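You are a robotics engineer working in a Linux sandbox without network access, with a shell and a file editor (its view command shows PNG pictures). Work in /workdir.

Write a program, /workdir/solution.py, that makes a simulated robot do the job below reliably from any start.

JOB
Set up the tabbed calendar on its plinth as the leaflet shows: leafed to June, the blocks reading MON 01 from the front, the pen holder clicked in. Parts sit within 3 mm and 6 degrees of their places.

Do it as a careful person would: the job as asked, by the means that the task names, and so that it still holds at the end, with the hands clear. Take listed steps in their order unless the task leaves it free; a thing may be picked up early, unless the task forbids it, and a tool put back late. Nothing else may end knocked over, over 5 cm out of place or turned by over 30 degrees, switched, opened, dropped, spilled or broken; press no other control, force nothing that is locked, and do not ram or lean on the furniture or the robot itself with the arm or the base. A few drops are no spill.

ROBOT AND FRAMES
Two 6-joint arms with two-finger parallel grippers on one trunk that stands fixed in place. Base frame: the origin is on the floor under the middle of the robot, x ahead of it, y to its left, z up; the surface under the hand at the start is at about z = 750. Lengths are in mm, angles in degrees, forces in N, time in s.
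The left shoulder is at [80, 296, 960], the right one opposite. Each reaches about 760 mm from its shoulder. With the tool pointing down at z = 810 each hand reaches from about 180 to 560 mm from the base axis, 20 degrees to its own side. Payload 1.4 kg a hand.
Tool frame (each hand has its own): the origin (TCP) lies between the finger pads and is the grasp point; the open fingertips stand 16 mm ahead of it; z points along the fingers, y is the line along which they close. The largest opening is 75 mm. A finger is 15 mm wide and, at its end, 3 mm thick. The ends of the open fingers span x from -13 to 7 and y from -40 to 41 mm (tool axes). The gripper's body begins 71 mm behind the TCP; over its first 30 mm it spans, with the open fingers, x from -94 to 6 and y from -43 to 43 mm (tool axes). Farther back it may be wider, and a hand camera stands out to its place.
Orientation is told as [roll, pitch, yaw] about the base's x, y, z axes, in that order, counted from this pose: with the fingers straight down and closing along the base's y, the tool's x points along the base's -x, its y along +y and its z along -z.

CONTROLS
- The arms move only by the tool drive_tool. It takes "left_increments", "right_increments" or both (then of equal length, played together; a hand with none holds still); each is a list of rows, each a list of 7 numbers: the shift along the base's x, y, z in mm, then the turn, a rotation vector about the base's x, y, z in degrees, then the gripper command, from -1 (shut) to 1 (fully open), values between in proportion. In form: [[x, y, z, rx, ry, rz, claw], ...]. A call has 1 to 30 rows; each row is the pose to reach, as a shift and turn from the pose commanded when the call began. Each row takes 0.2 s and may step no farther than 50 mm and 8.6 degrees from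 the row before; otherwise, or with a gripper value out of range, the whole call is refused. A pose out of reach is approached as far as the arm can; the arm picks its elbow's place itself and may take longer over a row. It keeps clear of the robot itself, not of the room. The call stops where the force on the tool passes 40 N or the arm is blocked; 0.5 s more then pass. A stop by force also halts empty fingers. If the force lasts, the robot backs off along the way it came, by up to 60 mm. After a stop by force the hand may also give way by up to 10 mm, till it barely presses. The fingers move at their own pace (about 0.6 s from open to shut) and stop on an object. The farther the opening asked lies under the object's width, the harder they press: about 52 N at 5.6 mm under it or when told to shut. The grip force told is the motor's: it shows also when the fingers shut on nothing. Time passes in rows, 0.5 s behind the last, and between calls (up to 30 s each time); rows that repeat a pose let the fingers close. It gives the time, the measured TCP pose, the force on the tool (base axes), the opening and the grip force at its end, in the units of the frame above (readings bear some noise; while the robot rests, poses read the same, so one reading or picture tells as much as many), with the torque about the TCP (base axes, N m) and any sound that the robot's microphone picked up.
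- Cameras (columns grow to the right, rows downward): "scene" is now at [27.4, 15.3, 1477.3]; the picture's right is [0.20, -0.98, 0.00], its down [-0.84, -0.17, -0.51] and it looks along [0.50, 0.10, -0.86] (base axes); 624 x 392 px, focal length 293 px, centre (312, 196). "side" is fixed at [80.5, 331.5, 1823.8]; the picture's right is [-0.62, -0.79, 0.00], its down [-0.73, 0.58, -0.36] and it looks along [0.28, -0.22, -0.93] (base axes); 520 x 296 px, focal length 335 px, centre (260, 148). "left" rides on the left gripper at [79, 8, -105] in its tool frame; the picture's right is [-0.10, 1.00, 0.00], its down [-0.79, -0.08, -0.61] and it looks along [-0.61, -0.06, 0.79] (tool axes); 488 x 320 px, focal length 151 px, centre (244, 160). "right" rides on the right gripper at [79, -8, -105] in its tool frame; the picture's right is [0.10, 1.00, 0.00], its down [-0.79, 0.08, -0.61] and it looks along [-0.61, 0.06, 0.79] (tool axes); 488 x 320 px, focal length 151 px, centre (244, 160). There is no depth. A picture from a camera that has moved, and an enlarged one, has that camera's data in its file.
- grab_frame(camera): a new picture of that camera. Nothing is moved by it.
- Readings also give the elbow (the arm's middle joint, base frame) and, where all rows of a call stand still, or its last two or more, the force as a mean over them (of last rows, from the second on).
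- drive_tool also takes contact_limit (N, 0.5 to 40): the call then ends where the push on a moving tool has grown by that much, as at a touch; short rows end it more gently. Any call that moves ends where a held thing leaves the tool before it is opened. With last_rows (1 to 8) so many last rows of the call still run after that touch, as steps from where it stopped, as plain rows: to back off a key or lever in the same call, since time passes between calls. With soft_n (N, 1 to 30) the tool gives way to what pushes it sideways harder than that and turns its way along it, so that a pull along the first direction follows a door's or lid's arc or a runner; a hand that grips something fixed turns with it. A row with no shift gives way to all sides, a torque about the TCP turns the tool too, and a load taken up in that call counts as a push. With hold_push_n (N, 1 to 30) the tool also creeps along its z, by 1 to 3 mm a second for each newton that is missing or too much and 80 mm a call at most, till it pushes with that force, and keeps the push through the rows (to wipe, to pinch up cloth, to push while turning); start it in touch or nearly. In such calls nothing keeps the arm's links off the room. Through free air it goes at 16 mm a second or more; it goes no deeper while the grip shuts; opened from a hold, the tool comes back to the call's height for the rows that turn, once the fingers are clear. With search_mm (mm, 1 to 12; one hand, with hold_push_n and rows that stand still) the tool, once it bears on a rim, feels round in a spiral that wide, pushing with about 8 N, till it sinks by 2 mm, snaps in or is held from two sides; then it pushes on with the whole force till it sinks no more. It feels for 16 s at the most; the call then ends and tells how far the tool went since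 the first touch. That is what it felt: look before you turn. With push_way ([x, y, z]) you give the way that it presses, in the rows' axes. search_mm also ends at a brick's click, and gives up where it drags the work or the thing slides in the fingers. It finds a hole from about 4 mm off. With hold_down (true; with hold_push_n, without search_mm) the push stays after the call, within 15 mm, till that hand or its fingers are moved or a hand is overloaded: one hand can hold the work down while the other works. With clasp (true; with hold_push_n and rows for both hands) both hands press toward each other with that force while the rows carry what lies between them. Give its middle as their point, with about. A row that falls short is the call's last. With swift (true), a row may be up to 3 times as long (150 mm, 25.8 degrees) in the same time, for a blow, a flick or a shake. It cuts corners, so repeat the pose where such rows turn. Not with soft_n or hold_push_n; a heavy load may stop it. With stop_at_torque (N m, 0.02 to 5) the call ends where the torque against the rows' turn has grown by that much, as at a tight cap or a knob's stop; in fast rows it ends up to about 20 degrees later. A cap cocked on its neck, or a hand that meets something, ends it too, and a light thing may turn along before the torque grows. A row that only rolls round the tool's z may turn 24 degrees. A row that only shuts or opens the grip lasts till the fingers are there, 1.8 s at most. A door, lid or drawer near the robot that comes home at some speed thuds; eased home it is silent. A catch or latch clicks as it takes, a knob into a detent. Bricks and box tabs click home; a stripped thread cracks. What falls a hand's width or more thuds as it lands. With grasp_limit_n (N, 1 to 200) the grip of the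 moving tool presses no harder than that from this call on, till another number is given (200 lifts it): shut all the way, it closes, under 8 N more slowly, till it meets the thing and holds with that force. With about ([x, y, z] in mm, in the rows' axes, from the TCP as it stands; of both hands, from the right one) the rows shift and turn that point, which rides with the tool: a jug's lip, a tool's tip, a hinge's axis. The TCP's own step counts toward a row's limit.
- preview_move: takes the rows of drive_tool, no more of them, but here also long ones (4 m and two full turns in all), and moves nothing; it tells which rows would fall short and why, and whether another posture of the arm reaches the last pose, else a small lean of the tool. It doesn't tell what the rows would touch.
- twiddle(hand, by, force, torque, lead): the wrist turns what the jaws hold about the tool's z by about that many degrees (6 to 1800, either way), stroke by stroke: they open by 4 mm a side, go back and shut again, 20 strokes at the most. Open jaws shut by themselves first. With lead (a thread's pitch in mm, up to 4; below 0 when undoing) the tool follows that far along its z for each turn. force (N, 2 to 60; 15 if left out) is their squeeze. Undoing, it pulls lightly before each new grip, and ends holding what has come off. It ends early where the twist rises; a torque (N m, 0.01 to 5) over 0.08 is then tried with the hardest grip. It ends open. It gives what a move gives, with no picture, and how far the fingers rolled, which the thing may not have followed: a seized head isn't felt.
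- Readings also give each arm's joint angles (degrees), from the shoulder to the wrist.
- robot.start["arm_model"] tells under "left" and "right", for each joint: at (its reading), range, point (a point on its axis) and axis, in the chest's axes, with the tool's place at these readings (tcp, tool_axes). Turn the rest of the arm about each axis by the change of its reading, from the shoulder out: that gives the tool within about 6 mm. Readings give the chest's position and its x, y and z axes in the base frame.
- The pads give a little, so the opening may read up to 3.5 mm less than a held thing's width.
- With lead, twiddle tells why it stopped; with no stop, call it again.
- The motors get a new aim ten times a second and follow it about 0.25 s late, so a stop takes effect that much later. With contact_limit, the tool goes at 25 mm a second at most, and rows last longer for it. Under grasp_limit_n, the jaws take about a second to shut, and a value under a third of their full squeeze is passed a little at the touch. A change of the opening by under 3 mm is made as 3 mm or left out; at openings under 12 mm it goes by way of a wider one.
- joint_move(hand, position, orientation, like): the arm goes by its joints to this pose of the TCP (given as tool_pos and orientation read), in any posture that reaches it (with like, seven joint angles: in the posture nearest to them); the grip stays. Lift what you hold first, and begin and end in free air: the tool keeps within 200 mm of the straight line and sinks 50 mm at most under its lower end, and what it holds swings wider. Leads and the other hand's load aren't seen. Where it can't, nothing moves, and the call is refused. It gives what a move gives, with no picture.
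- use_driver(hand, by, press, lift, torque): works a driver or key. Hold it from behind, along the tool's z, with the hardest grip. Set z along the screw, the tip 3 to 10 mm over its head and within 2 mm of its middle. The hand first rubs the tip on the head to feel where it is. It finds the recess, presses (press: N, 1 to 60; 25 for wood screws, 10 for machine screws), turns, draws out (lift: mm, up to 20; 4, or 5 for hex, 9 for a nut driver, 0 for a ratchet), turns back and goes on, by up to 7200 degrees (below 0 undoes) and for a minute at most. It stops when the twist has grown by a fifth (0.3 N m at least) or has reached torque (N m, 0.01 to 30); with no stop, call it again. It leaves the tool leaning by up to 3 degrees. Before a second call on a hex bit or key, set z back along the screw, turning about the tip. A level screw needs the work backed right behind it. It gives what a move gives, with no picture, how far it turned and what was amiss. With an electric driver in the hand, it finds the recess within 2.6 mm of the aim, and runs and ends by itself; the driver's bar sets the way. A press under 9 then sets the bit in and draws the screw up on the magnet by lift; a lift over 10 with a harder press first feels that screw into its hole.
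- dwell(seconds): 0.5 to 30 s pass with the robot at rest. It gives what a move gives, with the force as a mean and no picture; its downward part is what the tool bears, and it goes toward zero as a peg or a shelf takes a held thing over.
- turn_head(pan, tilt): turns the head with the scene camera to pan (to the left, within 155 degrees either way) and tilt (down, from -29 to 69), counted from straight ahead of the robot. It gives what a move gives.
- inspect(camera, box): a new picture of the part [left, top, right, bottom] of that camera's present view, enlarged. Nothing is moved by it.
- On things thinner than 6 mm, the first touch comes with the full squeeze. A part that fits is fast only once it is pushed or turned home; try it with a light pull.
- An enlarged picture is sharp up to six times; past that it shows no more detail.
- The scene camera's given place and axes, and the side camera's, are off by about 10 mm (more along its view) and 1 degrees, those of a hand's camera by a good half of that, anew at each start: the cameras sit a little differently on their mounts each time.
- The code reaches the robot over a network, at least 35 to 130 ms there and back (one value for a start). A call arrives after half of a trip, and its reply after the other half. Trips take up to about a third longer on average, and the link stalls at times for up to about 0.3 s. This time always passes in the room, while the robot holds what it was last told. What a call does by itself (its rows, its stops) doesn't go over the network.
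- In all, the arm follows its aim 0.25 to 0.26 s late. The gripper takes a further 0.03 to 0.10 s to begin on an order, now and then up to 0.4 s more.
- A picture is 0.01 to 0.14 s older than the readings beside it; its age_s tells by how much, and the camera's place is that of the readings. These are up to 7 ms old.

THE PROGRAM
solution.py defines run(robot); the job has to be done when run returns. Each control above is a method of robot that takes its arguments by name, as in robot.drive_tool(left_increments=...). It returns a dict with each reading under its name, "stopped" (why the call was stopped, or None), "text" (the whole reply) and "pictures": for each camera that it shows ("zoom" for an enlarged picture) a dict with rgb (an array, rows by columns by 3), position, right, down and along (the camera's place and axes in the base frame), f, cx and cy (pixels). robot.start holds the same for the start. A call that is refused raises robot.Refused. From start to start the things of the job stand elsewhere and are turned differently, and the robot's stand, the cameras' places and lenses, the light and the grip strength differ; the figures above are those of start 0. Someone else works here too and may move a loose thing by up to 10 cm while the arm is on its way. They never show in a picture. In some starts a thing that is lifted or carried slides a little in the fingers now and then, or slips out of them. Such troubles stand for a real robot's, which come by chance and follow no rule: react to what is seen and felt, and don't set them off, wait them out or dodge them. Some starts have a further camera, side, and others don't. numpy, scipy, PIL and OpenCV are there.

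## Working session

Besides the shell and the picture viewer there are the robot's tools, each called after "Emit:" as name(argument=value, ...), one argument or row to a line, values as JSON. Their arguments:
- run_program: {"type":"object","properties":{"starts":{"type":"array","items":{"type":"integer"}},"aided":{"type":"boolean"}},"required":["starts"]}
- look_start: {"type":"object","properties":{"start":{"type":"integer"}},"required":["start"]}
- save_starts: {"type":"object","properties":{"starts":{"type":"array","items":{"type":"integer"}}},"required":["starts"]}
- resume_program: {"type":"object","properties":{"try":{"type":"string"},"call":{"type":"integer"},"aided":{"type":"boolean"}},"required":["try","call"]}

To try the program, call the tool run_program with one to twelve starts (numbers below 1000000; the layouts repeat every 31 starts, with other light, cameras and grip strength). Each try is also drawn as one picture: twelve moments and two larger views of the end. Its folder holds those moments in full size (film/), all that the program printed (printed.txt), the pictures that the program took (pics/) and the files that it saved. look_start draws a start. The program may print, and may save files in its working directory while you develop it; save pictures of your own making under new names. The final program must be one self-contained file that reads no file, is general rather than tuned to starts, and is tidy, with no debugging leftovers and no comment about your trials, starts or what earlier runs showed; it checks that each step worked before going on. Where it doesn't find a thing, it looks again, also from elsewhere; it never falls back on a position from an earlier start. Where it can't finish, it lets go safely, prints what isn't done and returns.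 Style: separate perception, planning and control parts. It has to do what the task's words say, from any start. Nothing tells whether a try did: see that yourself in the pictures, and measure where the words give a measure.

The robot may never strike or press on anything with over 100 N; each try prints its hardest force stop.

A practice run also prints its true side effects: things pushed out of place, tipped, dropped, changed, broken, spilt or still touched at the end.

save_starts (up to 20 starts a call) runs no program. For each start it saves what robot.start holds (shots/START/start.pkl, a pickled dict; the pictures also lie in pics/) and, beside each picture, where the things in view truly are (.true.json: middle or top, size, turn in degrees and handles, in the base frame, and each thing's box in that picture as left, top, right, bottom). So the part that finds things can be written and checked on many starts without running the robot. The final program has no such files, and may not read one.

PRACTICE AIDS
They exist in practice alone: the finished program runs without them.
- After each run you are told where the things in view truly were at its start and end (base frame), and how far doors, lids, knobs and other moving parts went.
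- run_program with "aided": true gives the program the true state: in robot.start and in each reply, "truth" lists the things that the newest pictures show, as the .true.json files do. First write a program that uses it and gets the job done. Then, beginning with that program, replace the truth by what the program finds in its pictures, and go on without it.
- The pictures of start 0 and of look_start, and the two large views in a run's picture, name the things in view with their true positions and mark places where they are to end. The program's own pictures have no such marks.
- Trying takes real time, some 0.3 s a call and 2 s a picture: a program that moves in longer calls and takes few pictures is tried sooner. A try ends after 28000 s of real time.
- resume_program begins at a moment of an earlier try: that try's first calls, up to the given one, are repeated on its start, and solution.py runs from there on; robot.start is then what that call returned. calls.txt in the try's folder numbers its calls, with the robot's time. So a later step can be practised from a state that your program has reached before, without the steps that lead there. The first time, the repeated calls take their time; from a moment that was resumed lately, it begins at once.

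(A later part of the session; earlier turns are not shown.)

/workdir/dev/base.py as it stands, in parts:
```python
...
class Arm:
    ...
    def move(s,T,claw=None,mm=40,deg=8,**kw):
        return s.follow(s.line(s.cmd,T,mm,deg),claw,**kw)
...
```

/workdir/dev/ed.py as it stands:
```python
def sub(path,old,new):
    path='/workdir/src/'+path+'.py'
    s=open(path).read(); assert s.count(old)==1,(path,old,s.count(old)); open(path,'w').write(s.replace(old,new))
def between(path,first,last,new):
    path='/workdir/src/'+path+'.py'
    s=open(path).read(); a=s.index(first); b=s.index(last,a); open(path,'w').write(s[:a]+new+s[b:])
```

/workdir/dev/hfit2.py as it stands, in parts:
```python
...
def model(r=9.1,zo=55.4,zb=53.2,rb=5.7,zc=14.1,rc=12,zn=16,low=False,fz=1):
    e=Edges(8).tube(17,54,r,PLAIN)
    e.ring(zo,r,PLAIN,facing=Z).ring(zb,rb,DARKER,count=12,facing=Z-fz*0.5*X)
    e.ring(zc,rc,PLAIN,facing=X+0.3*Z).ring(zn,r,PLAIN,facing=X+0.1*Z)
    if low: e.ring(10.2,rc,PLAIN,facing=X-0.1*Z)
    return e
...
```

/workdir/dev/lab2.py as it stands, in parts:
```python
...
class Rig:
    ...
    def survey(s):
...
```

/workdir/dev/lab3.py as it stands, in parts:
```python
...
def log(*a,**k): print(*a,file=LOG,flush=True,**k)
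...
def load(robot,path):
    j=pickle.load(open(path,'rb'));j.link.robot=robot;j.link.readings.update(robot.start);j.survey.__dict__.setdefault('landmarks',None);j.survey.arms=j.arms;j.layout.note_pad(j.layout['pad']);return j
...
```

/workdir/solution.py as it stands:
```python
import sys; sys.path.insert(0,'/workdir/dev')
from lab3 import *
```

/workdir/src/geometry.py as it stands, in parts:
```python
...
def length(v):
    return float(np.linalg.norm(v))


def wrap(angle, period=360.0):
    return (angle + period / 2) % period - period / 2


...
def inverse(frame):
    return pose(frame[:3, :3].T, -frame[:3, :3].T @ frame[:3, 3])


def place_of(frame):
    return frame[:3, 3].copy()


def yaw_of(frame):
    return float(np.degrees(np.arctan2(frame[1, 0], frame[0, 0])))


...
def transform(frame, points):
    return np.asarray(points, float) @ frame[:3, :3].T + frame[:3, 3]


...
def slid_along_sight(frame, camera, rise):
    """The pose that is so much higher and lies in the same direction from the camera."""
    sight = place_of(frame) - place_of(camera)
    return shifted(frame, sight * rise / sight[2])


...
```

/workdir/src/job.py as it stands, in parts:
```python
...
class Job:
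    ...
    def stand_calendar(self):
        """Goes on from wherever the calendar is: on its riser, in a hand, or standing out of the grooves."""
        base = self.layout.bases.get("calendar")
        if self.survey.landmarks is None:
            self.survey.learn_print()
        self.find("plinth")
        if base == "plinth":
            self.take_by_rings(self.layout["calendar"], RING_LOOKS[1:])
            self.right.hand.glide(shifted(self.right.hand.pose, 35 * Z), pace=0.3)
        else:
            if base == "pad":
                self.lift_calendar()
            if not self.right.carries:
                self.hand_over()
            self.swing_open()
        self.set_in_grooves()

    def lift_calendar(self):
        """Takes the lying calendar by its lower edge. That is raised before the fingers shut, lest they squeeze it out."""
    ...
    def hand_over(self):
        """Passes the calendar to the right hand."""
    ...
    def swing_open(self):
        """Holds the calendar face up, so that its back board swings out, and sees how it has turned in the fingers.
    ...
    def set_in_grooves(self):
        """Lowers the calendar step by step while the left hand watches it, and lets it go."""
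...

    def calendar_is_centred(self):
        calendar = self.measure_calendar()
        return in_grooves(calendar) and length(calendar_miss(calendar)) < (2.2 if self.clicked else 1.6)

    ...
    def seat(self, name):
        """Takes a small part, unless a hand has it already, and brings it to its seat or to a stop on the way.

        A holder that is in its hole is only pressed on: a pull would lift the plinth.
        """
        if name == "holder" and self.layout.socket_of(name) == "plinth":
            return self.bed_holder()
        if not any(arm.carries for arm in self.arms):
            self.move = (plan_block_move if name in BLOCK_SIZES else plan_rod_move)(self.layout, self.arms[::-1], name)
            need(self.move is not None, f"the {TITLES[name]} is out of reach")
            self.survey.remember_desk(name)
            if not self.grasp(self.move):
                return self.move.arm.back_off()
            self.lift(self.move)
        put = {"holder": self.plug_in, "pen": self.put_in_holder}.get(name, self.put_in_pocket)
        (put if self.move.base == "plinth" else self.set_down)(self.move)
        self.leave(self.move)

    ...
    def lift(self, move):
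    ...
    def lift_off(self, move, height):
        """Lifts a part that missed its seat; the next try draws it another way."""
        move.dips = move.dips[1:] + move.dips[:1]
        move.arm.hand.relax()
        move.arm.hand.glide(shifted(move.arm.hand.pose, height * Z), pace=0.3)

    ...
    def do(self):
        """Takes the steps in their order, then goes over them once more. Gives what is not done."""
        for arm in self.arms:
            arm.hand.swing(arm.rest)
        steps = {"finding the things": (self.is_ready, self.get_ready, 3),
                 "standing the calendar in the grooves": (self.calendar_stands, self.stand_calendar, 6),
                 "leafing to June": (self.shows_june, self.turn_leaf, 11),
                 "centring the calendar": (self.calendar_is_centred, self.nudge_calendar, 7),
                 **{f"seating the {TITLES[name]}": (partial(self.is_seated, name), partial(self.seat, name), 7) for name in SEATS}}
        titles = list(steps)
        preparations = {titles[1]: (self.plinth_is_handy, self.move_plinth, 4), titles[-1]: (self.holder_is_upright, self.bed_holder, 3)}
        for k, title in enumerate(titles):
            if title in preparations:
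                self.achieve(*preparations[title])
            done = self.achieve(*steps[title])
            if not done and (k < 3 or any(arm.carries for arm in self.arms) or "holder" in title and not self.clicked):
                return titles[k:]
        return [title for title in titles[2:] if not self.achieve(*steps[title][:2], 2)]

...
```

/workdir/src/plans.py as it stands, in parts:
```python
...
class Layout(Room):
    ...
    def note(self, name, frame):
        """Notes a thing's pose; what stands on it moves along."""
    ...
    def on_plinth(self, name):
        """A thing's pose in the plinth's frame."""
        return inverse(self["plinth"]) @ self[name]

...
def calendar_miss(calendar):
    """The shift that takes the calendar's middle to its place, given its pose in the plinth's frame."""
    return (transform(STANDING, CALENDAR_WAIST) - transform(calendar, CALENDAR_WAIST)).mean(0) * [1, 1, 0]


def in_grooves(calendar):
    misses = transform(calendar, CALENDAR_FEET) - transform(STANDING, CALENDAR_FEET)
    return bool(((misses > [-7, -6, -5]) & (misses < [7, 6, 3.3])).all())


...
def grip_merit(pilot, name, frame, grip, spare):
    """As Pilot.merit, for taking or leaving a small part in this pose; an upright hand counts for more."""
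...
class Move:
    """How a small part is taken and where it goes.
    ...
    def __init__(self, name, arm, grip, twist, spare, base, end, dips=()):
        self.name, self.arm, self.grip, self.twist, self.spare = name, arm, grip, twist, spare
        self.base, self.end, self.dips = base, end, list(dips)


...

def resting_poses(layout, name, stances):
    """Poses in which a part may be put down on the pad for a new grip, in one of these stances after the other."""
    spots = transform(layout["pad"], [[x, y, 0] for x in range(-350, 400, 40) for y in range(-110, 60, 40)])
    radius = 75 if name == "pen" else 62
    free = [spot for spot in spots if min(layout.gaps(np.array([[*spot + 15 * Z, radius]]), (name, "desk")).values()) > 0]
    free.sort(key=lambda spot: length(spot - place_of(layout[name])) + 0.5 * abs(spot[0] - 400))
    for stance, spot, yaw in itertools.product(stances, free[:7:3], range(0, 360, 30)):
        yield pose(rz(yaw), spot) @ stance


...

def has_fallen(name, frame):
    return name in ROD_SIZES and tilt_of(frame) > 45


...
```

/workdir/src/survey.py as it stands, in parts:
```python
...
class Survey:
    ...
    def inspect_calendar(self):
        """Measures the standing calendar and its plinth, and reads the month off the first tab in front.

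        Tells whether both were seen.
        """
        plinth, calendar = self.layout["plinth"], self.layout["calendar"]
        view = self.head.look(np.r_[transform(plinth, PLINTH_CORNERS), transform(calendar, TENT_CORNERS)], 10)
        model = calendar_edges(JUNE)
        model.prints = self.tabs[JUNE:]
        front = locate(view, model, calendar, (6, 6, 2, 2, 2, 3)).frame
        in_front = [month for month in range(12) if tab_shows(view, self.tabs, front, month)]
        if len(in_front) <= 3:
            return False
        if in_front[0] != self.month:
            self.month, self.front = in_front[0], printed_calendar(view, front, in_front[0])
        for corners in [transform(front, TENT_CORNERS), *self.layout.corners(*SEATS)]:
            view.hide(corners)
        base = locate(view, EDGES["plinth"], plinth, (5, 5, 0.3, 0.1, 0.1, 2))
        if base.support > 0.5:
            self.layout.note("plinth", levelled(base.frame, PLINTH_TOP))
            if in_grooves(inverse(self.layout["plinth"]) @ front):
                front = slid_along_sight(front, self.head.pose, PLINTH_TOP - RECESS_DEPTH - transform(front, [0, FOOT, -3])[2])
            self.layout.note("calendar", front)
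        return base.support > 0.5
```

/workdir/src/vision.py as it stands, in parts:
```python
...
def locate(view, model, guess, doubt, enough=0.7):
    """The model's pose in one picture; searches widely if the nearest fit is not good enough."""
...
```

View /tmp/m.png

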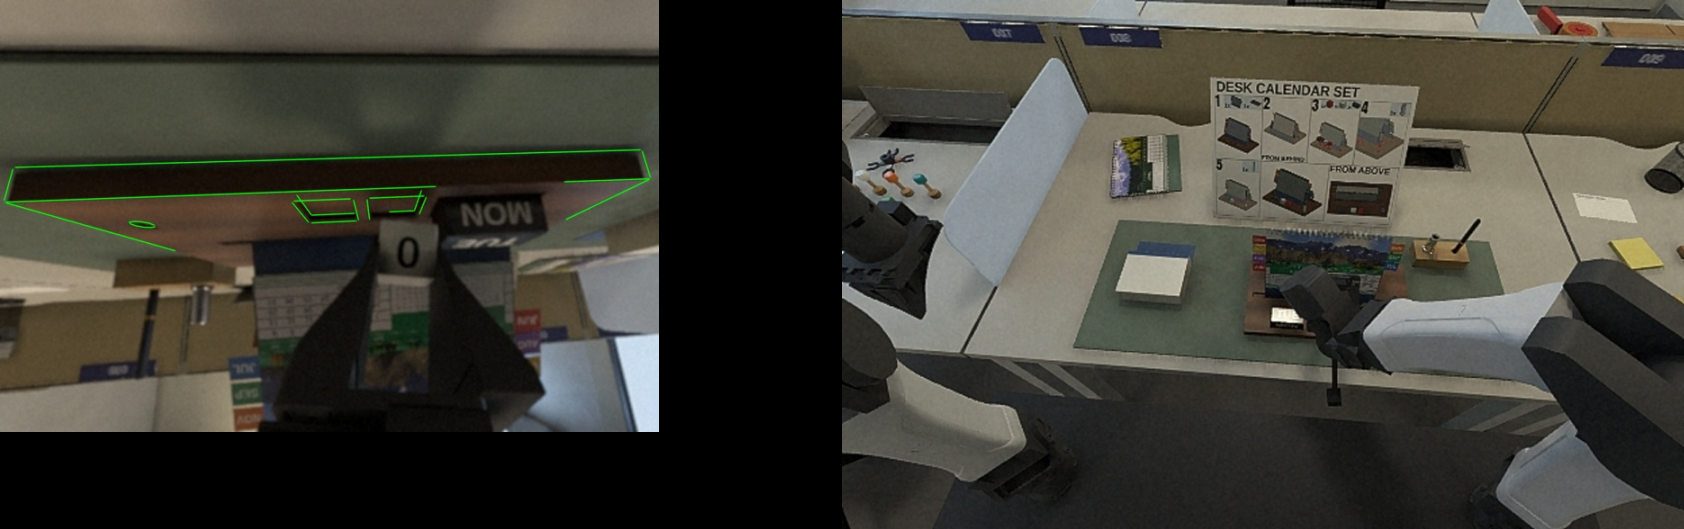

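```bash
cd /workdir && cat > /tmp/e.py <<'EOF'
from ed import *
sub('plans','''        self.base, self.end, self.dips = base, end, list(dips)
''','''        self.base, self.end, self.dips, self.misses = base, end, list(dips), 0
''')
sub('plans','''def has_fallen(name, frame):''','''def plan_retreat(layout, move):
    """A move that takes a held block to the pad, turned much as in its seat, so that it can be gripped anew; or None."""
    name, seat = move.name, layout.seat(move.name)
    for stop in sorted(resting_poses(layout, name, BLOCK_STOPS[:1], seat), key=lambda each: abs(wrap(yaw_of(each) - yaw_of(seat)))):
        if grip_merit(move.arm, name, stop, move.grip, TAKING_SPARE) > 0.3:
            return Move(name, move.arm, move.grip, move.twist, move.spare, "pad", inverse(layout["pad"]) @ stop)
    return None


def has_fallen(name, frame):''')
sub('plans','''def resting_poses(layout, name, stances):
    """Poses in which a part may be put down on the pad for a new grip, in one of these stances after the other."""''','''def resting_poses(layout, name, stances, near=None):
    """Poses in which a part may be put down on the pad for a new grip, in one of these stances after the other."""
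    near = place_of(layout[name] if near is None else near)''')
sub('plans','length(spot - place_of(layout[name])) + 0.5','length(spot - near) + 0.5')
sub('job','''            self.lift(self.move)
''','''            self.lift(self.move)
        elif name in BLOCK_SIZES and self.move.misses >= 2:
            self.move = plan_retreat(self.layout, self.move) or self.move
''')
sub('job','''        move.dips = move.dips[1:] + move.dips[:1]
''','''        move.dips, move.misses = move.dips[1:] + move.dips[:1], move.misses + 1
''')
sub('job','partial(self.seat, name), 7)','partial(self.seat, name), 9)')
sub('job','''        else:
            if base == "pad":
                self.lift_calendar()
            if not self.right.carries:
                self.hand_over()
            self.swing_open()
        self.set_in_grooves()''','''        if base == "pad":
            self.lift_calendar()
        if not self.right.carries:
            self.hand_over()
        self.swing_open()
        self.set_in_grooves()''')
sub('survey','''        model.prints = self.tabs[JUNE:]
        front = locate(view, model, calendar, (6, 6, 2, 2, 2, 3)).frame
''','''        model.prints = self.tabs[JUNE:]
        near_by = length(calendar_miss(self.layout.on_plinth("calendar"))) < 8
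        front = locate(view, model, plinth @ STANDING if near_by else calendar, (6, 6, 2, 2, 2, 3)).frame
''')
EOF
./py /tmp/e.py; grep -h -E '## (calendar_is_centred|shows_june True|calendar_stands True)' runs/102*/log.txt runs/092*/log.txt | sed -E 's/\[ +/[/g; s/ +/ /g' | awk '{print $2,$3,$4,$5,$0}' | sed -E 's/ ## .*cale\[/ true [/; s/\] .*//' | uniq | cut -c10-80 | awk '{printf "%s; ",$0}' | sed 's/is_centred/c/g; s/stands/s/g' | cut -c1-4500; sed -n '/^def locate/,/^def [a-km-z]/p' src/vision.py | head -90
```

```text
s True [2.5 -0.4 true [2.6 -0.3 -0.8; e True [0.3 1. true [0.6 1.7 -0.8; c True [0.3 1.1 true [0.6 1.7 -0.8; e True [0.3 1.2 true [-0.4 1.7 -0.8; c True [0.3 1.2 true [-0.4 1.7 -0.8; s True [1.6 3.3 true [1.6 2.7 -0.8; e True [0.9 0.1 true [1.6 -0.3 -0.8; c True [0.9 0.1 true [1.6 -0.3 -0.8; e True [0.9 0.1 true [0.6 -0.3 -0.8; c True [0.9 0.1 true [0.6 -0.3 -0.8; s True [2.8 0.3 true [2.6 -0.3 -0.8; e True [0.2 -0.2 true [-0.4 -0.3 -0.8; c True [0.2 -0.2 true [-0.4 -0.3 -0.8; e True [0.2 -0.1 true [-0.4 -0.3 -0.8; c True [0.2 -0.1 true [-0.4 -0.3 -0.8; s True [1.9 3.5 true [1.3 3.4 -0.8; e True [-2.3 1.3 true [-2.6 0.3 -0.8; c False [-2.3 1.4 true [-2.6 0.3 -0.8; c False [-1.6 1.9 true [-2.6 1.3 -0.8; c True [-1. -0.5 true [-1.6 -1.6 -0.8; e True [-1. -0.2 true [-0.4 -0.3 -0.8; c True [-1. -0.2 true [-0.4 -0.3 -0.8; s True [1.2 0.2 true [0.6 0.7 -0.8; e True [0.1 -0.8 true [-0.4 -0.3 -0.8; c True [0.1 -0.8 true [-0.4 -0.3 -0.8; e True [0.1 -0.6 true [-0.2 0. -0.8; c True [0.1 -0.7 true [-0.2 0. -0.8; s True [3.3 3.5 true [3.6 3.7 -0.8; e True [-1.5 -0.1 true [-1.4 -0.3 -0.8; c True [-1.6 -0.1 true [-1.4 -0.3 -0.8; e True [-1.6 -0.2 true [-2.4 -0.3 -0.8; c True [-1.6 -0.1 true [-2.4 -0.3 -0.8; s True [1.7 3.3 true [0.6 2.7 -0.8; e True [-2.1 0.4 true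 [-2.4 0.7 -0.8; c False [-2.1 0.4 true [-2.4 0.7 -0.8; c True [-1.3 0.4 true [-2.4 0.7 -0.8; e True [-1.3 0.4 true [-1.4 -0.3 -0.8; c True [-1.3 0.5 true [-1.4 -0.3 -0.8; s True [0.9 1.3 true [-0.2 2. -0.8; e True [-0. -0.7 true [-0.2 0. -0.8; c True [-0. -0.7 true [-0.2 0. -0.8; s True [2.1 4.1 true [2.9 5. -0.8; e True [-0.8 0.7 true [-0.2 1. -0.8; c True [-0.8 0.7 true [-0.2 1. -0.8; e True [-0.9 0.4 true [-1.2 0. -0.8; c True [-0.9 0.4 true [-1.2 0. -0.8; s True [1.3 2. true [0.6 1.7 -0.8; e True [-0.7 -0.1 true [-1.4 -0.3 -0.8; c True [-0.7 -0.2 true [-1.4 -0.3 -0.8; e True [-0.7 -0.1 true [-0.4 -0.3 -0.8; c True [-0.8 -0.1 true [-0.4 -0.3 -0.8; s True [3.1 1.9 true [2.6 2.7 -0.8; e True [-1.1 0.6 true [-1.4 0.7 -0.8; c True [-1.1 0.6 true [-1.4 0.7 -0.8; e True [-1.1 0.7 true [-1.4 0.7 -0.8; c True [-1.1 0.7 true [-1.4 0.7 -0.8; s True [1.3 2.2 true [0.6 2.7 -0.8; e True [-0.4 -0.8 true [-0.4 -0.3 -0.8; c True [-0.5 -0.8 true [-0.4 -0.3 -0.8; e True [-0.5 -0.8 true [-0.4 -0.3 -0.8; c True [-0.5 -0.8 true [-0.4 -0.3 -0.8; s True [2.5 3.6 true [2.6 3.7 -0.8; e True [-0.2 -0. true [-0.4 -0.3 -0.8; c True [-0.2 -0.1 true [-0.4 -0.3 -0.8; e True [-0.3 -0. true [-0.4 0.7 -0.8; c True [-0.3 -0. true [-0.4 0.7 -0.8; s True [3.7 2.9 true [3.6 3.7 -0.8; e True [-0.5 0.5 true [-0.4 1.7 -0.8; c True [-0.4 0.5 true [-0.4 1.7 -0.8; e True [-0.6 0.5 true [-0.4 0.7 -0.8; c True [-0.6 0.5 true [-0.4 0.7 -0.8; s True [2.1 3.1 true [1.6 2.7 -0.8; e True [-0.5 0.7 true [-1.4 0.7 -0.8; c True [-0.5 0.7 true [-1.4 0.7 -0.8; e True [-0.6 0.6 true [-1.4 0.7 -0.8; c True [-0.6 0.6 true [-1.4 0.7 -0.8; s True [2.6 2.9 true [1.6 3.7 -0.8; e True [1.2 0. true [0.6 -0.3 -0.8; c True [1.2 0. true [0.6 -0.3 -0.8; e True [1.2 -0.1 true [1.6 -0.3 -0.8; c True [1.2 -0.1 true [1.6 -0.3 -0.8; s True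 [1.4 2.3 true [0.8 3. -0.8; e True [-1.6 -0. true [-2.2 1. -0.8; c False [-1.6 -0.1 true [-2.2 1. -0.8; c True [-1.6 -0. true [-2.2 1. -0.8; e True [-1.6 0. true [-1.2 1. -0.8; c True [-1.6 -0. true [-1.2 1. -0.8; s True [2.6 3.4 true [2.3 3.4 -0.8; e True [-1.9 0.7 true [-1.6 0.4 -0.8; c False [-1.9 0.7 true [-1.6 0.4 -0.8; c True [-0.4 0.8 true [-0.6 0.4 -0.8; e True [-0.5 1.1 true [-0.6 1.4 -0.8; c True [-0.5 1.1 true [-0.6 1.4 -0.8; s True [1.4 3.7 true [0.6 3.7 -0.8; e True [-2. 0.3 true [-2.4 0.7 -0.8; c False [-2. 0.4 true [-2.4 0.7 -0.8; c False [-1.9 0.3 true [-2.4 0.7 -0.8; c False [0.9 1.5 true [0.6 2.7 -0.8; c False [0.9 1.6 true [0.6 2.7 -0.8; c False [0.1 2.5 true [-0.4 2.7 -0.8; e True [0.1 2.5 true [0.6 2.7 -0.8; c False [0.1 2.5 true [0.6 2.7 -0.8; 
def locate(view, model, guess, doubt, enough=0.7):
    """The model's pose in one picture; searches widely if the nearest fit is not good enough."""
    def worth(fit):
        return fit.count * fit.support - 0.5 * np.square(difference(fit.frame, guess) / doubt).sum()

    def refined(start):
        if model.prints is None:
            return max((fit_pose([(view, model)], guess, doubt, reaches, start) for reaches in ((4, 2.5, 1.5, 1), (1.5, 1.5, 1))), key=worth)
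        start = fit_pose([(view, model.prints)], guess, doubt, (18, 12, 6, 3), start).frame
        return fit_pose([(view, model), (view, model.prints)], guess, doubt, (2, 1.5, 1), start)

    best = refined(guess)
    for seed in range(4):
        if best.support >= enough + 0.1 * (seed == 0):
            break
        best = max(best, refined(search_pose(view, model, guess, doubt, length(model.ends.std((0, 1))), seed)), key=worth)
    return best


class Landmarks:
    """The striking spots of a flat print, by which it is found again wherever it shows."""

    def __init__(self, view, frame, box):
        """Takes them from a view of the print, which lies in the plane z = 0 of this frame, within this box."""
        pixels, looks = self.spots_in(view)
        eye, rays = transform(inverse(frame), view.eye), view.rays(pixels) @ frame[:3, :3]
        points = eye - rays * eye[2] / rays[:, 2:]
        inside = ((points > box[0]) & (points < box[1])).all(1)
        self.points, self.looks = points[inside] * [1, 1, 0], looks[inside]

    @staticmethod
    def spots_in(view):
        spots, looks = cv2.SIFT_create(contrastThreshold=0.012).detectAndCompute(np.uint8(view.rgb), view.free)
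        return np.reshape([spot.pt for spot in spots], (-1, 2)) + 0.5, looks if spots else np.zeros((0, 128))

    def poses_in(self, view):
        """The poses that the print may have, the likelier first."""
        pixels, looks = self.spots_in(view)
        apart = np.pad(cdist(self.looks, looks), ((0, 0), (0, 2)), constant_values=999)
        clear = apart.min(1) < 0.85 * np.sort(apart)[:, 1]
        if clear.sum() < 8:
            return []
        points, rays = self.points[clear], (pixels[apart[clear].argmin(1)] - view.centre) / view.focal
        agreed = cv2.findHomography(points[:, :2], rays, cv2.RANSAC, 2 / view.focal, maxIters=20000)[1].ravel() > 0
        if agreed.sum() < 8:
            return []
        _, turns, places, _ = cv2.solvePnPGeneric(points[agreed], rays[agreed], np.eye(3), None, flags=cv2.SOLVEPNP_IPPE)
        return [view.camera @ pose(turn(np.degrees(rotvec.ravel())), place.ravel())
                for rotvec, place in zip(turns, places) if np.isfinite([rotvec, place]).all()]


def changed_places(view, before):
```

```bash
cd /workdir && ls runs/102_start116/pics | sed -n '1,200p' | awk -F_ '$1>=105 && $1<=168' | tr '\n' ' '; cat dev/replay.py | head -40; sed -n '/^def calendar_edges/,/^def spread_of/p' src/parts.py; grep -n 'sight_large_calendar' runs/102_start116/log.txt
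```

```text
105_zoom.json 105_zoom.png 109_zoom.json 109_zoom.png 111_zoom.json 111_zoom.png 114_zoom.json 114_zoom.png 116_zoom.json 116_zoom.png 119_zoom.json 119_zoom.png 122_zoom.json 122_zoom.png 123_zoom.json 123_zoom.png 124_zoom.json 124_zoom.png 125_zoom.json 125_zoom.png 127_zoom.json 127_zoom.png 129_zoom.json 129_zoom.png 133_zoom.json 133_zoom.png 148_zoom.json 148_zoom.png 151_zoom.json 151_zoom.png 161_zoom.json 161_zoom.png from lab3 import *
import glob,json,types,warnings
warnings.simplefilter('ignore')
def pic(path):
    d=json.load(open(path[:-3]+'json'));d['rgb']=cv2.imread(path)[:,:,::-1].copy();return d
class Fake:
    def __init__(s,run):
        s.files=[f for f in sorted(glob.glob(run+'/pics/*.png')) if '/000_' not in f];s.k=0
        s.robot=types.SimpleNamespace(start={'pictures':{'scene':pic(run+'/pics/000_scene.png')}})
    def call(s,*a,**k): pass
    def picture(s,cam,box=None): s.k+=1;return pic(s.files[s.k-1])
def head_of(run):
    link=Fake(run);s=Survey(Camera(link,'scene'),Layout());assert s.find_pad(s.head.turn(0,0));return s,link
def calendar_edges(first_month=0):
    """The front of the calendar, with the leaves from this month on."""
    edges = Edges(15)
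    span = np.array([-X, X]) * HALF_WIDTH
    edges.line(*span + [0, FOOT, FRONT_FACE], (Z, Y), Y, BOARD_TINT)
    edges.line(*span + [0, FOOT, FRONT_FACE], (Z, -Y), Y, BOARD_TINT)
    if first_month == 0:
        edges.rim(span + Z, Z, -Y, LIGHTER)
        edges.rim(span + [0, -74.7, 3.0], Z, Y, LIGHTER)
        edges.rim([[-100, -99.6, 3.7], [-3, -99.6, 3.7]], Z, -Y, LIGHTER)
        edges.rim([[1, -86.0, 3.3], [105, -86.0, 3.3]], Z, -Y, LIGHTER)
    for month in range(first_month, 12):
        corners = tab_corners(month)
        for k in range(4):
            a, b = corners[k], corners[(k + 1) % 4]
            edges.rim([a, b], Z, unit(corners.mean(0) - (a + b) / 2), chroma(TAB_COLOURS[month % 6]))
    return edges


def ear_edges():
    """The left ear of the back board, in that board's frame."""
    corners = np.array([[-HALF_WIDTH, EAR_TOP, 0], [-EAR_END, EAR_TOP, 0], [-EAR_END, FOOT, 0], [-60, FOOT, 0]]) - HINGE[1] * Y
    edges = Edges(7)
    for k, inward in enumerate((-Y, X, Y)):
        edges.rim(corners[k:k + 2], Z, inward, BOARD_TINT)
    return edges


def spread_of(view, calendar):
6: [5] sight_large_calendar 0.61 79 [ 0.8  0.4 -0.   0.1  0.1 -0.2] wk 0.61
57: [56] sight_large_calendar 0.58 76 [-15.2  -5.7  -0.1   0.    0.1   0.2] wk 0.4
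83: [79] sight_large_calendar 0.61 79 [-0.1  0.  -0.1  0.   0.1  0. ] wk 0.45
```

```bash
cd /workdir && sed -n '/^def printed_calendar/,/^def [a-oq-z]/p' src/parts.py; grep -h learn_print runs/102*/log.txt | cut -c1-90; cat > /tmp/a.py <<'EOF'
from replay import *
j=pickle.load(open('/workdir/runs/102_start116/state_107.pkl','rb'))
import glob
fs=sorted(glob.glob('/workdir/runs/102_start116/pics/*.png'))
calls=[l.split() for l in open('/workdir/runs/102_start116/calls.txt')]
print([ (c[0],c[3]) for c in calls if c[0].isdigit() and 104<int(c[0])<112])
print([f[-12:] for f in fs[20:50]])
EOF
./py /tmp/a.py
```

```text
def printed_calendar(view, frame, month):
    """The calendar's front at this month, with the print that a view shows of its tabs and its page."""
    tabs = [tab_square(each) for each in range(month, 12)]
    page = [pose(rx(-1.5), [x, y, page_height(month, y)]) for x in range(-96, 97, 16) for y in range(-126, -15, 15)]
    squares = np.array(tabs + page)
    patterns = flat_pictures(view, frame @ squares, Prints.HALF)
    grain = [cv2.cornerMinEigenVal(pattern.mean(-1), 13)[Prints.HALF, Prints.HALF] for pattern in patterns[len(tabs):]]
    chosen = [*range(len(tabs)), *len(tabs) + np.argsort(grain)[-45:]]
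    model = calendar_edges(month)
    model.prints = Prints(squares[chosen], [patterns[k] for k in chosen])
    return model


def tab_shows(view, prints, frame, month):
 [44] learn_print 0.65 85 [-1.1 -0.8  0.8 -0.   0.4  0. ] wk 0.63
 [76] learn_print 0.65 85 [-1.3 -0.7  0.6 -0.3  0.7 -0.1] wk 0.63
 [42] learn_print 0.7 91 [-1.7 -0.4  1.6 -0.   0.6 -0. ] wk 0.68
 [42] learn_print 0.67 87 [-1.5 -0.7  1.2 -0.1  0.6 -0. ] wk 0.65
 [70] learn_print 0.71 92 [-0.7 -0.2 -0.1  0.1  0.5  0.1] wk 0.69
 [42] learn_print 0.69 90 [-1.1 -0.2 -0.   0.1  0.7  0. ] wk 0.67
 [80] learn_print 0.72 94 [-2.2 -2.1  2.7  0.   1.  -0. ] wk 0.7
 [42] learn_print 0.71 92 [-1.2  0.   0.3  0.3  0.7  0.1] wk 0.7
 [85] learn_print 0.7 91 [-0.5 -0.1 -0.   0.2  0.6  0. ] wk 0.69
 [42] learn_print 0.67 87 [-1.  -0.4  0.3  0.1  0.8  0. ] wk 0.65
 [44] learn_print 0.74 96 [-0.9 -0.4  0.4  0.   0.5  0. ] wk 0.73
 [42] learn_print 0.65 85 [-1.8 -0.5  1.9 -0.   0.6 -0. ] wk 0.63
[('105', 'inspect'), ('106', 'inspect'), ('107', 'inspect'), ('108', 'inspect'), ('109', 'inspect'), ('110', 'drive_tool'), ('111', 'inspect')]
['021_zoom.png', '022_zoom.png', '023_zoom.png', '024_zoom.png', '027_zoom.png', '029_zoom.png', '032_zoom.png', '034_zoom.png', '037_zoom.png', '039_zoom.png', '042_zoom.png', '044_zoom.png', '047_zoom.png', '049_zoom.png', '050_left.png', '52_scene.png', '59_scene.png', '060_zoom.png', '061_zoom.png', '062_zoom.png', '063_zoom.png', '064_zoom.png', '065_zoom.png', '067_zoom.png', '068_zoom.png', '069_zoom.png', '070_zoom.png', '071_zoom.png', '74_scene.png', '075_zoom.png']
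```

```bash
cd /workdir && cat >> dev/lab3.py <<'EOF'
if '/runs/' in os.getcwd():
    _ig=_job.in_grooves
    def in_grooves(c):
        r=_ig(c);log('   in_grooves',r,(transform(c,CALENDAR_FEET)-transform(STANDING,CALENDAR_FEET)).ravel());return r
    _job.in_grooves=in_grooves
EOF
./rc 102_start116 107; sed -i 's/^import drops/import drops;DUMP[0]=1/' solution.py; grep -h find_by_print runs/102*/log.txt | cut -c1-90
```

```text
 [57] find_by_print 0.75 184 [-1.6  0.7  3.8  0.5 -3.5  0.3] wk 0.68
 [89] find_by_print 0.78 191 [-3.1  0.4  6.4  0.6 -2.9  0.3] wk 0.68
 [55] find_by_print 0.76 185 [-3.   2.8  4.9 -1.  -4.2 -1. ] wk 0.66
 [55] find_by_print 0.75 183 [-3.4  1.5  5.9  0.  -3.5 -0.2] wk 0.64
 [83] find_by_print 0.77 188 [-6.   0.4 10.3 -0.1 -2.9 -0.3] wk 0.69
 [57] find_by_print 0.78 189 [ 1.4  0.9  0.3  0.6 -2.6  0.8] wk 0.68
 [93] find_by_print 0.78 191 [-1.7 -0.1  4.5  0.7 -2.8  0.6] wk 0.7
 [111] find_by_print 0.79 193 [-3.9 -0.   5.4  0.7 -4.5  0.6] wk 0.71
 [129] find_by_print 0.81 197 [-2.1  0.5  3.   1.  -4.   0.9] wk 0.73
 [55] find_by_print 0.76 185 [-5.   1.5  7.8  0.5 -3.8  0.5] wk 0.68
 [98] find_by_print 0.78 191 [-2.4  1.5  5.7  0.3 -2.8  0.1] wk 0.68
 [57] find_by_print 0.75 183 [-3.5  0.7  7.1  1.3 -3.1  1. ] wk 0.64
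 [57] find_by_print 0.76 184 [-2.7  0.3  5.4  1.3 -3.4  1.2] wk 0.65
 [55] find_by_print 0.75 183 [-3.6  1.1  5.7  0.8 -3.9  0.8] wk 0.64
```

Emit:
resume_program(
  try="102_start116",
  call=107,
  aided=true,
)

```text
start 116: the program ran to its end; ended at 556 s after 329 calls; force stops 0; side effects: none; picture: runs/103_start116/film.png
truly, at the start (base frame, mm): calendar plinth middle [458.0, 107.0, 764.0], turned -90.0 degrees; date cube middle [276.0, -146.0, 770.0], turned 170.0 degrees; tabbed calendar middle [423.0, 444.0, 794.0], turned -90.0 degrees; weekday block middle [344.0, -169.0, 770.0], turned -22.0 degrees; date cube middle [396.0, -235.0, 770.0], turned 106.0 degrees; desk pen middle [532.0, -185.0, 827.0], turned -90.0 degrees; pen holder middle [532.0, -127.0, 807.0], turned -90.0 degrees; desk pad middle [430.0, 144.0, 752.0], turned -90.0 degrees; pen middle [400.0, -555.0, 755.0], turned 5.0 degrees; pen middle [440.0, -510.0, 755.0], turned -10.0 degrees; highlighter middle [420.0, -605.0, 759.0], turned -4.0 degrees; back board middle [412.0, 444.0, 792.0], turned to -0.0 degrees (shut 0.0, open 28.0); tabbed january leaf middle [432.0, 442.0, 798.0], turned to -0.0 degrees (shut 0.0, open 329.0); tabbed march leaf middle [432.0, 442.0, 798.0], turned to -0.0 degrees (shut 0.0, open 329.0); tabbed may leaf middle [432.0, 442.0, 797.0], turned to -0.0 degrees (shut 0.0, open 329.0); tabbed july leaf middle [433.0, 442.0, 797.0], turned to -0.0 degrees (shut 0.0, open 329.0)
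truly, at the end (base frame, mm): calendar plinth middle [446.0, 196.0, 764.0], turned -89.0 degrees; date cube middle [276.0, -146.0, 770.0], turned 170.0 degrees; tabbed calendar middle [461.0, 211.0, 855.0], turned -89.0 degrees; weekday block middle [344.0, -169.0, 770.0], turned -22.0 degrees; date cube middle [396.0, -235.0, 770.0], turned 106.0 degrees; desk pen middle [532.0, -185.0, 827.0], turned -90.0 degrees; pen holder middle [532.0, -127.0, 807.0], turned -90.0 degrees; memo block middle [453.0, 444.0, 773.0], turned -90.0 degrees; pen middle [400.0, -555.0, 755.0], turned 5.0 degrees; pen middle [440.0, -510.0, 755.0], turned -10.0 degrees; highlighter middle [420.0, -605.0, 759.0], turned -4.0 degrees; tabbed february leaf middle [459.0, 212.0, 865.0], turned to -0.0 degrees (shut 0.0, open 329.0); tabbed april leaf middle [460.0, 213.0, 865.0], turned to -0.0 degrees (shut 0.0, open 329.0); tabbed june leaf middle [460.0, 213.0, 865.0], turned to -0.0 degrees (shut 0.0, open 329.0); tabbed august leaf middle [461.0, 213.0, 865.0], turned to -0.0 degrees (shut 0.0, open 329.0); tabbed october leaf middle [461.0, 213.0, 865.0], turned to -0.0 degrees (shut 0.0, open 329.0)
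truly, parts that move: back board turns from 0 (shut) to 28 (open) degrees: -0 at the start, -0 to -0 on the way, -0 at the end; tabbed january leaf turns from 0 (shut) to 329 (open) degrees: -0 at the start, -0 to -0 on the way, -0 at the end; tabbed march leaf turns from 0 (shut) to 329 (open) degrees: -0 at the start, -0 to -0 on the way, -0 at the end; tabbed may leaf turns from 0 (shut) to 329 (open) degrees: -0 at the start, -0 to -0 on the way, -0 at the end; tabbed july leaf turns from 0 (shut) to 329 (open) degrees: -0 at the start, -0 to -0 on the way, -0 at the end; tabbed february leaf turns from 0 (shut) to 329 (open) degrees: -0 at the start, -0 to -0 on the way, -0 at the end; tabbed april leaf turns from 0 (shut) to 329 (open) degrees: -0 at the start, -0 to -0 on the way, -0 at the end; tabbed june leaf turns from 0 (shut) to 329 (open) degrees: -0 at the start, -0 to -0 on the way, -0 at the end
False
```

```bash
cd /workdir && cat runs/103*/log.txt | cut -c1-150 | head -40
```

```text
 [1] sight_large_calendar 0.64 83 [-0.   0.1 -0.1  0.   0.1  0. ] wk 0.45
## calendar_stands False  call 1 t 116.7 
 [2] learn_print 0.72 94 [-2.2 -2.1  2.8 -0.   0.9 -0. ] wk 0.7
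 [3] sight_large_plinth 0.93 225 [ 0. -0. -0. -0. -0.  0.] wk 0.73
 [4] lift_calendar 0.99 221 [-0.1 -4.1  0.6  0.3  0.5 -0.5] wk 0.99
 [5] lift_calendar 0.91 193 [-1.9  5.9 -0.5 -0.   0.5  1. ] wk 0.92
 [6] take_by_rings 0.86 201 [-1.8 -0.9 -6.6  0.9  0.6 -0.9] wk 0.79
 [7] take_by_rings 0.75 183 [ 2.4 -2.2 -2.   0.3  0.4 -0.2] wk 0.68
 [8] swing_open 0.8 196 [-3.3  3.   5.6 -2.5 -2.9 -1.3] wk 0.7
 [9] watch_calendar 0.78 171 [ 1.  -1.  -6.8 -0.  -0.6 -0.9] wk 0.81
 [10] watch_calendar 0.77 101 [-0.9 -0.5 -1.   0.3 -0.2 -0.3] wk 0.74
## watch [ 2.3  4.2 17.7] 76.5 spread 28.75 cale[ 1.9  5.  18.2] -1/77 []
 [11] watch_calendar 0.81 178 [-2.7 -0.6 -1.6  0.4  0.2 -0.1] wk 0.82
 [12] watch_calendar 0.72 70 [-0.9 -0.9 -1.4  0.3  0.  -0.3] wk 0.68
## watch [ 1.6 -2.1 12.6] 76.1 spread 28.75 cale[ 1.8 -1.  12.2] 0/77 []
 [13] watch_calendar 0.79 175 [-1.  -1.3 -1.   0.2 -0.1 -0.3] wk 0.82
 [14] watch_calendar 0.72 72 [-0.9 -0.9 -1.3  0.3  0.1 -0.3] wk 0.68
## watch [ 2.5 -0.1 11.3] 76.6 spread 28.75 cale[ 2.8  1.  11.2] 0/77 []
 [15] watch_calendar 0.8 180 [-0.9 -1.8 -0.7  0.2 -0.1 -0.2] wk 0.81
 [16] watch_calendar 0.74 71 [-0.8 -0.8 -1.5  0.2  0.1 -0.3] wk 0.69
## watch [ 3.  -0.1  4.5] 76.6 spread 28.5 cale[2.8 1.  4.2] 0/77 []
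   in_grooves True [ 3.2  0.4 -0.5  3.2  0.8 -0.1  3.   0.6  0.4]
## stand_calendar None  call 58 t 192.4 
 [17] find_by_print 0.78 191 [ 3.2  1.4 -2.9  1.8 -2.6  1.3] wk 0.7
 [18] inspect_calendar 0.87 62 [ 2.6 -3.2  3.2  0.2  1.5  0.1] wk 0.83
 [19] inspect_calendar 0.82 112 [-0.1  0.1  0.1 -0.   0.  -0. ] wk 0.7
   in_grooves False [ 2.8 -1.6  4.5  2.8 -1.5  4.   2.7 -1.6  2.1]
## calendar_stands False [3.1 0.6 0. ] m0 call 64 t 201.5 cale[ 2.8  3.  -0.8] 0/76
 [20] sight_large_plinth 0.86 112 [ 0.1 -0.1  0.  -0.  -0.  -0. ] wk 0.78
 [21] take_by_rings 0.65 153 [-2.5  1.9 -3.5  0.  -0.6  0.3] wk 0.62
 [22] swing_open 0.83 202 [-6.3  2.   6.2 -6.3 -6.4 -1.6] wk 0.75
 [23] watch_calendar 0.78 168 [-1.  -4.8 -4.5 -0.1 -0.9 -0.9] wk 0.8
 [24] watch_calendar 0.73 101 [-0.4 -0.7 -0.8  0.2 -0.2 -0.2] wk 0.66
## watch [ 5.5  1.6 22. ] 76.7 spread 28.75 cale[ 5.8  1.9 22.2] -1/78 []
 [25] watch_calendar 0.78 173 [-2.  -0.6 -0.4  0.3  0.  -0.1] wk 0.8
 [26] watch_calendar 0.74 72 [-0.4 -0.9 -0.9  0.2 -0.1 -0.2] wk 0.71
## watch [ 1.1 -1.8 12.9] 76.1 spread 28.75 cale[ 0.8 -1.  12.2] 0/77 []
 [27] watch_calendar 0.79 174 [-1.3 -1.2 -0.6  0.2 -0.2 -0.1] wk 0.81
 [28] watch_calendar 0.8 77 [ 0.5 -0.8 -1.3 -0.4 -1.2 -0.5] wk 0.56
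## watch [ 2.4 -0.2 12.6] 74.8 spread 28.75 cale[ 1.8 -0.  12.2] 0/77 []
```

```bash
cd /workdir && cat > /tmp/a.py <<'EOF'
from lab3 import *
import glob,re
rows=[]
for d in sorted(glob.glob('/workdir/runs/102_*')+glob.glob('/workdir/runs/092_*')+glob.glob('/workdir/runs/087_*')+glob.glob('/workdir/runs/103_*')):
    out=[]
    for l in open(d+'/log.txt'):
        m=re.match(r'## (calendar_stands|shows_june|calendar_is_centred) (\w+) \[.* call (\d+).*cale(\[.*?\]) (\S+)',l)
        if not m: continue
        j=pickle.load(open(f'{d}/state_{m[3]}.pkl','rb'));f=j.layout['calendar']
        f=slid_along_sight(f,j.survey.head.pose,PLINTH_TOP-RECESS_DEPTH-transform(f,[0,FOOT,-3])[2]);c=inverse(j.layout['plinth'])@f
        ms=transform(c,CALENDAR_FEET)-transform(STANDING,CALENDAR_FEET)
        out.append([ms[:2,1].min(),ms[:2,1].max(),np.abs(ms[:2,2]).max(),ms[2,1],ms[2,2]])
        if m[1]=='calendar_stands' and m[2]=='False': print('   F',d[-12:],np.array(out[-1]),m[4],m[5])
    if out: o=np.array(out);print(d[-12:],o.min(0)[[0,3,4]],o.max(0)[1:])
EOF
./py /tmp/a.py
```

```text
087_start100 [-1.5 -1.4 -1.2] [ 0.8  0.3  0.4 -0.5]
087_start101 [-1.8 -1.4 -1.7] [ 3.4  0.4  3.3 -1.1]
087_start102 [-1.6 -1.1 -1.7] [ 3.1  0.4  2.9 -0.8]
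/087_start93 [-1.6 -1.6 -1.5] [-0.2  0.4 -0.4 -0.6]
/087_start94 [-2.4 -1.8 -1.6] [ 1.8  0.3  1.4 -0.9]
/087_start95 [-1.8 -1.2 -1.4] [ 2.6  0.3  2.6 -0.6]
/087_start96 [-1.4 -1.3 -1.3] [-0.3  0.5 -0.8 -0.4]
/087_start97 [-1.6 -1.3 -1.4] [ 3.   0.4  2.9 -0.9]
/087_start98 [-2.2 -1.7 -1.4] [ 2.7  0.2  2.6 -0.8]
   F /087_start99 [ 0.8  2.2  0.4  1.5 -2.5] [ 2.6  1.7 -0.8] 1/76
   F /087_start99 [ 3.4  6.5  2.7  4.9 -2. ] [-37.4   1.7   2.2] 1/77
/087_start99 [ 0.8  1.5 -2.5] [ 6.5  2.7  4.9 -2. ]
092_start103 [-1.8 -1.5 -1.5] [ 1.2  0.2  1.1 -0.7]
092_start104 [-2.2 -1.7 -1.6] [ 2.7  0.2  2.6 -0.9]
092_start105 [-2.  -0.9 -1.4] [ 2.3  0.3  2.2 -0.6]
092_start106 [-1.9 -1.4 -1.9] [ 2.2  0.3  1.9 -1.1]
   F 092_start107 [-1.8 -1.2  0.5 -1.7  5.1] [ 6.6 -6.3  0.2] 0/80
092_start107 [-1.8 -1.7  5.1] [-1.2  0.5 -1.7  5.1]
092_start108 [-1.7 -1.5 -1.6] [ 2.   0.7  1.9 -1. ]
092_start109 [-2.4 -1.8 -1.5] [ 1.3  0.2  1.3 -1. ]
092_start110 [-2.1 -1.3 -2. ] [ 3.2  0.4  2.3 -1.1]
/092_start99 [-1.8 -1.3 -1.8] [ 3.1  0.3  2.7 -0.9]
102_start107 [-1.9 -1.6 -1.5] [ 1.1  0.4 -0.3 -0.8]
102_start111 [-1.2 -1.1 -1.6] [ 2.1  0.4  2.  -1.1]
102_start112 [-1.2 -1.1 -1.2] [-0.8  0.4 -0.8 -0.6]
102_start113 [-1.2 -1.  -1.6] [ 2.9  0.2  2.5 -0.5]
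102_start114 [-2.3 -1.7 -1.6] [-1.   0.3 -1.2 -0.7]
102_start115 [-1.8 -1.5 -1.7] [ 3.   0.4  2.3 -1.1]
   F 102_start116 [ 2.8  3.   0.2  2.9 -1.6] [ 2.8  3.  -0.8] 0/76
   F 102_start116 [ 2.7  2.8  0.2  2.8 -1.2] [ 2.8  3.  -0.8] 0/77
   F 102_start116 [ 0.4  1.1  0.2  0.7 -2. ] [ 1.8  2.  -0.8] 0/76
102_start116 [ 0.4  0.7 -2. ] [ 3.   0.2  2.9 -1.2]
102_start117 [-1.  -0.8 -1.5] [ 2.5  0.5  2.1 -1.2]
102_start118 [-2.  -1.7 -1.6] [ 1.3  0.3  0.2 -1. ]
102_start119 [-2.1 -1.5 -1.9] [ 3.3  0.2  3.1 -0.9]
102_start120 [-1.3 -1.2 -1.5] [ 0.9  0.4  0.8 -1. ]
102_start121 [-1.2 -0.8 -1.8] [ 0.6  0.5  0.  -1.1]
   F 103_start116 [ 1.6  1.8  0.2  1.7 -2.1] [ 2.8  3.  -0.8] 0/76
   F 103_start116 [ 2.   2.9  0.3  2.4 -1.8] [ 0.8  3.  -0.8] 0/76
   F 103_start116 [ 1.8  1.9  0.2  1.8 -1.9] [ 1.8  3.  -0.8] 0/76
   F 103_start116 [ 1.9  2.1  0.2  2.  -2. ] [-0.2  3.  -0.8] 0/76
   F 103_start116 [-0.2  0.3  0.3  0.  -2. ] [ 0.8  1.  -0.8] 0/76
   F 103_start116 [ 3.   3.8  0.2  3.4 -1.7] [ 2.9  4.  -0.8] 0/76
103_start116 [-0.2  0.  -2.1] [ 3.8  0.3  3.4 -1.7]/tmp/a.py:9: DeprecationWarning: Pickle, copy, and deepcopy support will be removed from itertools in Python 3.14.
  j=pickle.load(open(f'{d}/state_{m[3]}.pkl','rb'));f=j.layout['calendar']
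```

```bash
cd /workdir && cat > /tmp/e.py <<'EOF'
from ed import *
sub('survey','''        near_by = length(calendar_miss(self.layout.on_plinth("calendar"))) < 8
        front = locate(view, model, plinth @ STANDING if near_by else calendar, (6, 6, 2, 2, 2, 3)).frame
''','''        near_by = length(calendar_miss(self.layout.on_plinth("calendar"))) < 10
        front = locate(view, model, plinth @ STANDING if near_by else calendar, (6, 6, 2, 2, 2, 3)).frame
''')
sub('survey','''            if in_grooves(inverse(self.layout["plinth"]) @ front):
                front = slid_along_sight(front, self.head.pose, PLINTH_TOP - RECESS_DEPTH - transform(front, [0, FOOT, -3])[2])
            self.layout.note("calendar", front)
''','''            rise = PLINTH_TOP - RECESS_DEPTH - transform(front, [0, FOOT, -3])[2]
            self.layout.note("calendar", slid_along_sight(front, self.head.pose, rise))
''')
sub('survey','''        Tells whether both were seen.
''','''        The calendar's distance is taken from the height of the grooves. Tells whether both were seen.
''')
sub('plans','(misses > [-7, -6, -5]) & (misses < [7, 6, 3.3])','(misses > [-7, -4, -4.5]) & (misses < [7, 6, 2.5])')
EOF
./py /tmp/e.py; ./rs 102_start118 336 102_start116 166; ls runs/102_start118/state_3*
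```

```text
runs/102_start118/state_326.pkl
runs/102_start118/state_336.pkl
runs/102_start118/state_368.pkl
runs/102_start118/state_390.pkl
```

Emit:
resume_program(
  try="102_start118",
  call=336,
  aided=true,
)

```text
start 118: the program ran to its end; ended at 785 s after 261 calls; force stops 0; side effects: none; picture: runs/104_start118/film.png
truly, at the start (base frame, mm): calendar plinth middle [486.0, -51.0, 764.0], turned 93.0 degrees; date cube middle [604.0, -430.0, 769.0], turned -111.0 degrees; tabbed calendar middle [433.0, 264.0, 794.0], turned -90.0 degrees; weekday block middle [370.0, -346.0, 770.0], turned -82.0 degrees; date cube middle [314.0, -306.0, 770.0], turned 158.0 degrees; desk pen middle [540.0, -366.0, 827.0], turned -90.0 degrees; pen holder middle [540.0, -308.0, 807.0], turned -90.0 degrees; desk pad middle [439.0, -36.0, 752.0], turned -90.0 degrees; back board middle [422.0, 264.0, 792.0], turned to -0.0 degrees (shut 0.0, open 28.0); tabbed january leaf middle [442.0, 262.0, 798.0], turned to -0.0 degrees (shut 0.0, open 329.0); tabbed may leaf middle [443.0, 262.0, 797.0], turned to -0.0 degrees (shut 0.0, open 329.0); tabbed july leaf middle [443.0, 262.0, 797.0], turned to -0.0 degrees (shut 0.0, open 329.0); tabbed september leaf middle [443.0, 262.0, 796.0], turned to -0.0 degrees (shut 0.0, open 329.0); tabbed november leaf middle [444.0, 262.0, 796.0], turned to -0.0 degrees (shut 0.0, open 329.0); tabbed february leaf middle [442.0, 266.0, 798.0], turned to -0.0 degrees (shut 0.0, open 329.0); tabbed april leaf middle [442.0, 266.0, 798.0], turned to -0.0 degrees (shut 0.0, open 329.0)
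truly, at the end (base frame, mm): calendar plinth middle [420.0, -95.0, 764.0], turned -89.0 degrees; date cube middle [358.0, -73.0, 782.0], turned -89.0 degrees; tabbed calendar middle [431.0, -77.0, 855.0], turned -90.0 degrees; weekday block middle [357.0, -16.0, 782.0], turned -90.0 degrees; date cube middle [358.0, -114.0, 782.0], turned -90.0 degrees; desk pen middle [368.0, -231.0, 846.0], turned -60.0 degrees; pen holder middle [368.0, -230.0, 791.0], turned 90.0 degrees; memo block middle [461.0, 264.0, 773.0], turned -91.0 degrees; pen middle [440.0, -710.0, 755.0], turned -10.0 degrees; pen middle [400.0, -755.0, 755.0], turned 5.0 degrees; drilled block middle [539.0, -335.0, 772.0], turned -90.0 degrees; highlighter middle [420.0, -805.0, 759.0], turned -4.0 degrees
truly, parts that move: back board turns from 0 (shut) to 28 (open) degrees: -0 at the start, -0 to 28 on the way, 27.9 at the end; tabbed january leaf turns from 0 (shut) to 329 (open) degrees: -0 at the start, -0 to 329.8 on the way, 329.3 at the end; tabbed may leaf turns from 0 (shut) to 329 (open) degrees: -0 at the start, -0 to 329.4 on the way, 329.3 at the end; tabbed july leaf turns from 0 (shut) to 329 (open) degrees: -0 at the start, -0 to -0 on the way, -0 at the end; tabbed september leaf turns from 0 (shut) to 329 (open) degrees: -0 at the start, -0 to -0 on the way, -0 at the end; tabbed november leaf turns from 0 (shut) to 329 (open) degrees: -0 at the start, -0 to -0 on the way, -0 at the end; tabbed february leaf turns from 0 (shut) to 329 (open) degrees: -0 at the start, -0 to 329.7 on the way, 329.3 at the end; tabbed april leaf turns from 0 (shut) to 329 (open) degrees: -0 at the start, -0 to 329.5 on the way, 329.3 at the end
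Trouble: the pen holder did not sink into its hole.
[]
```

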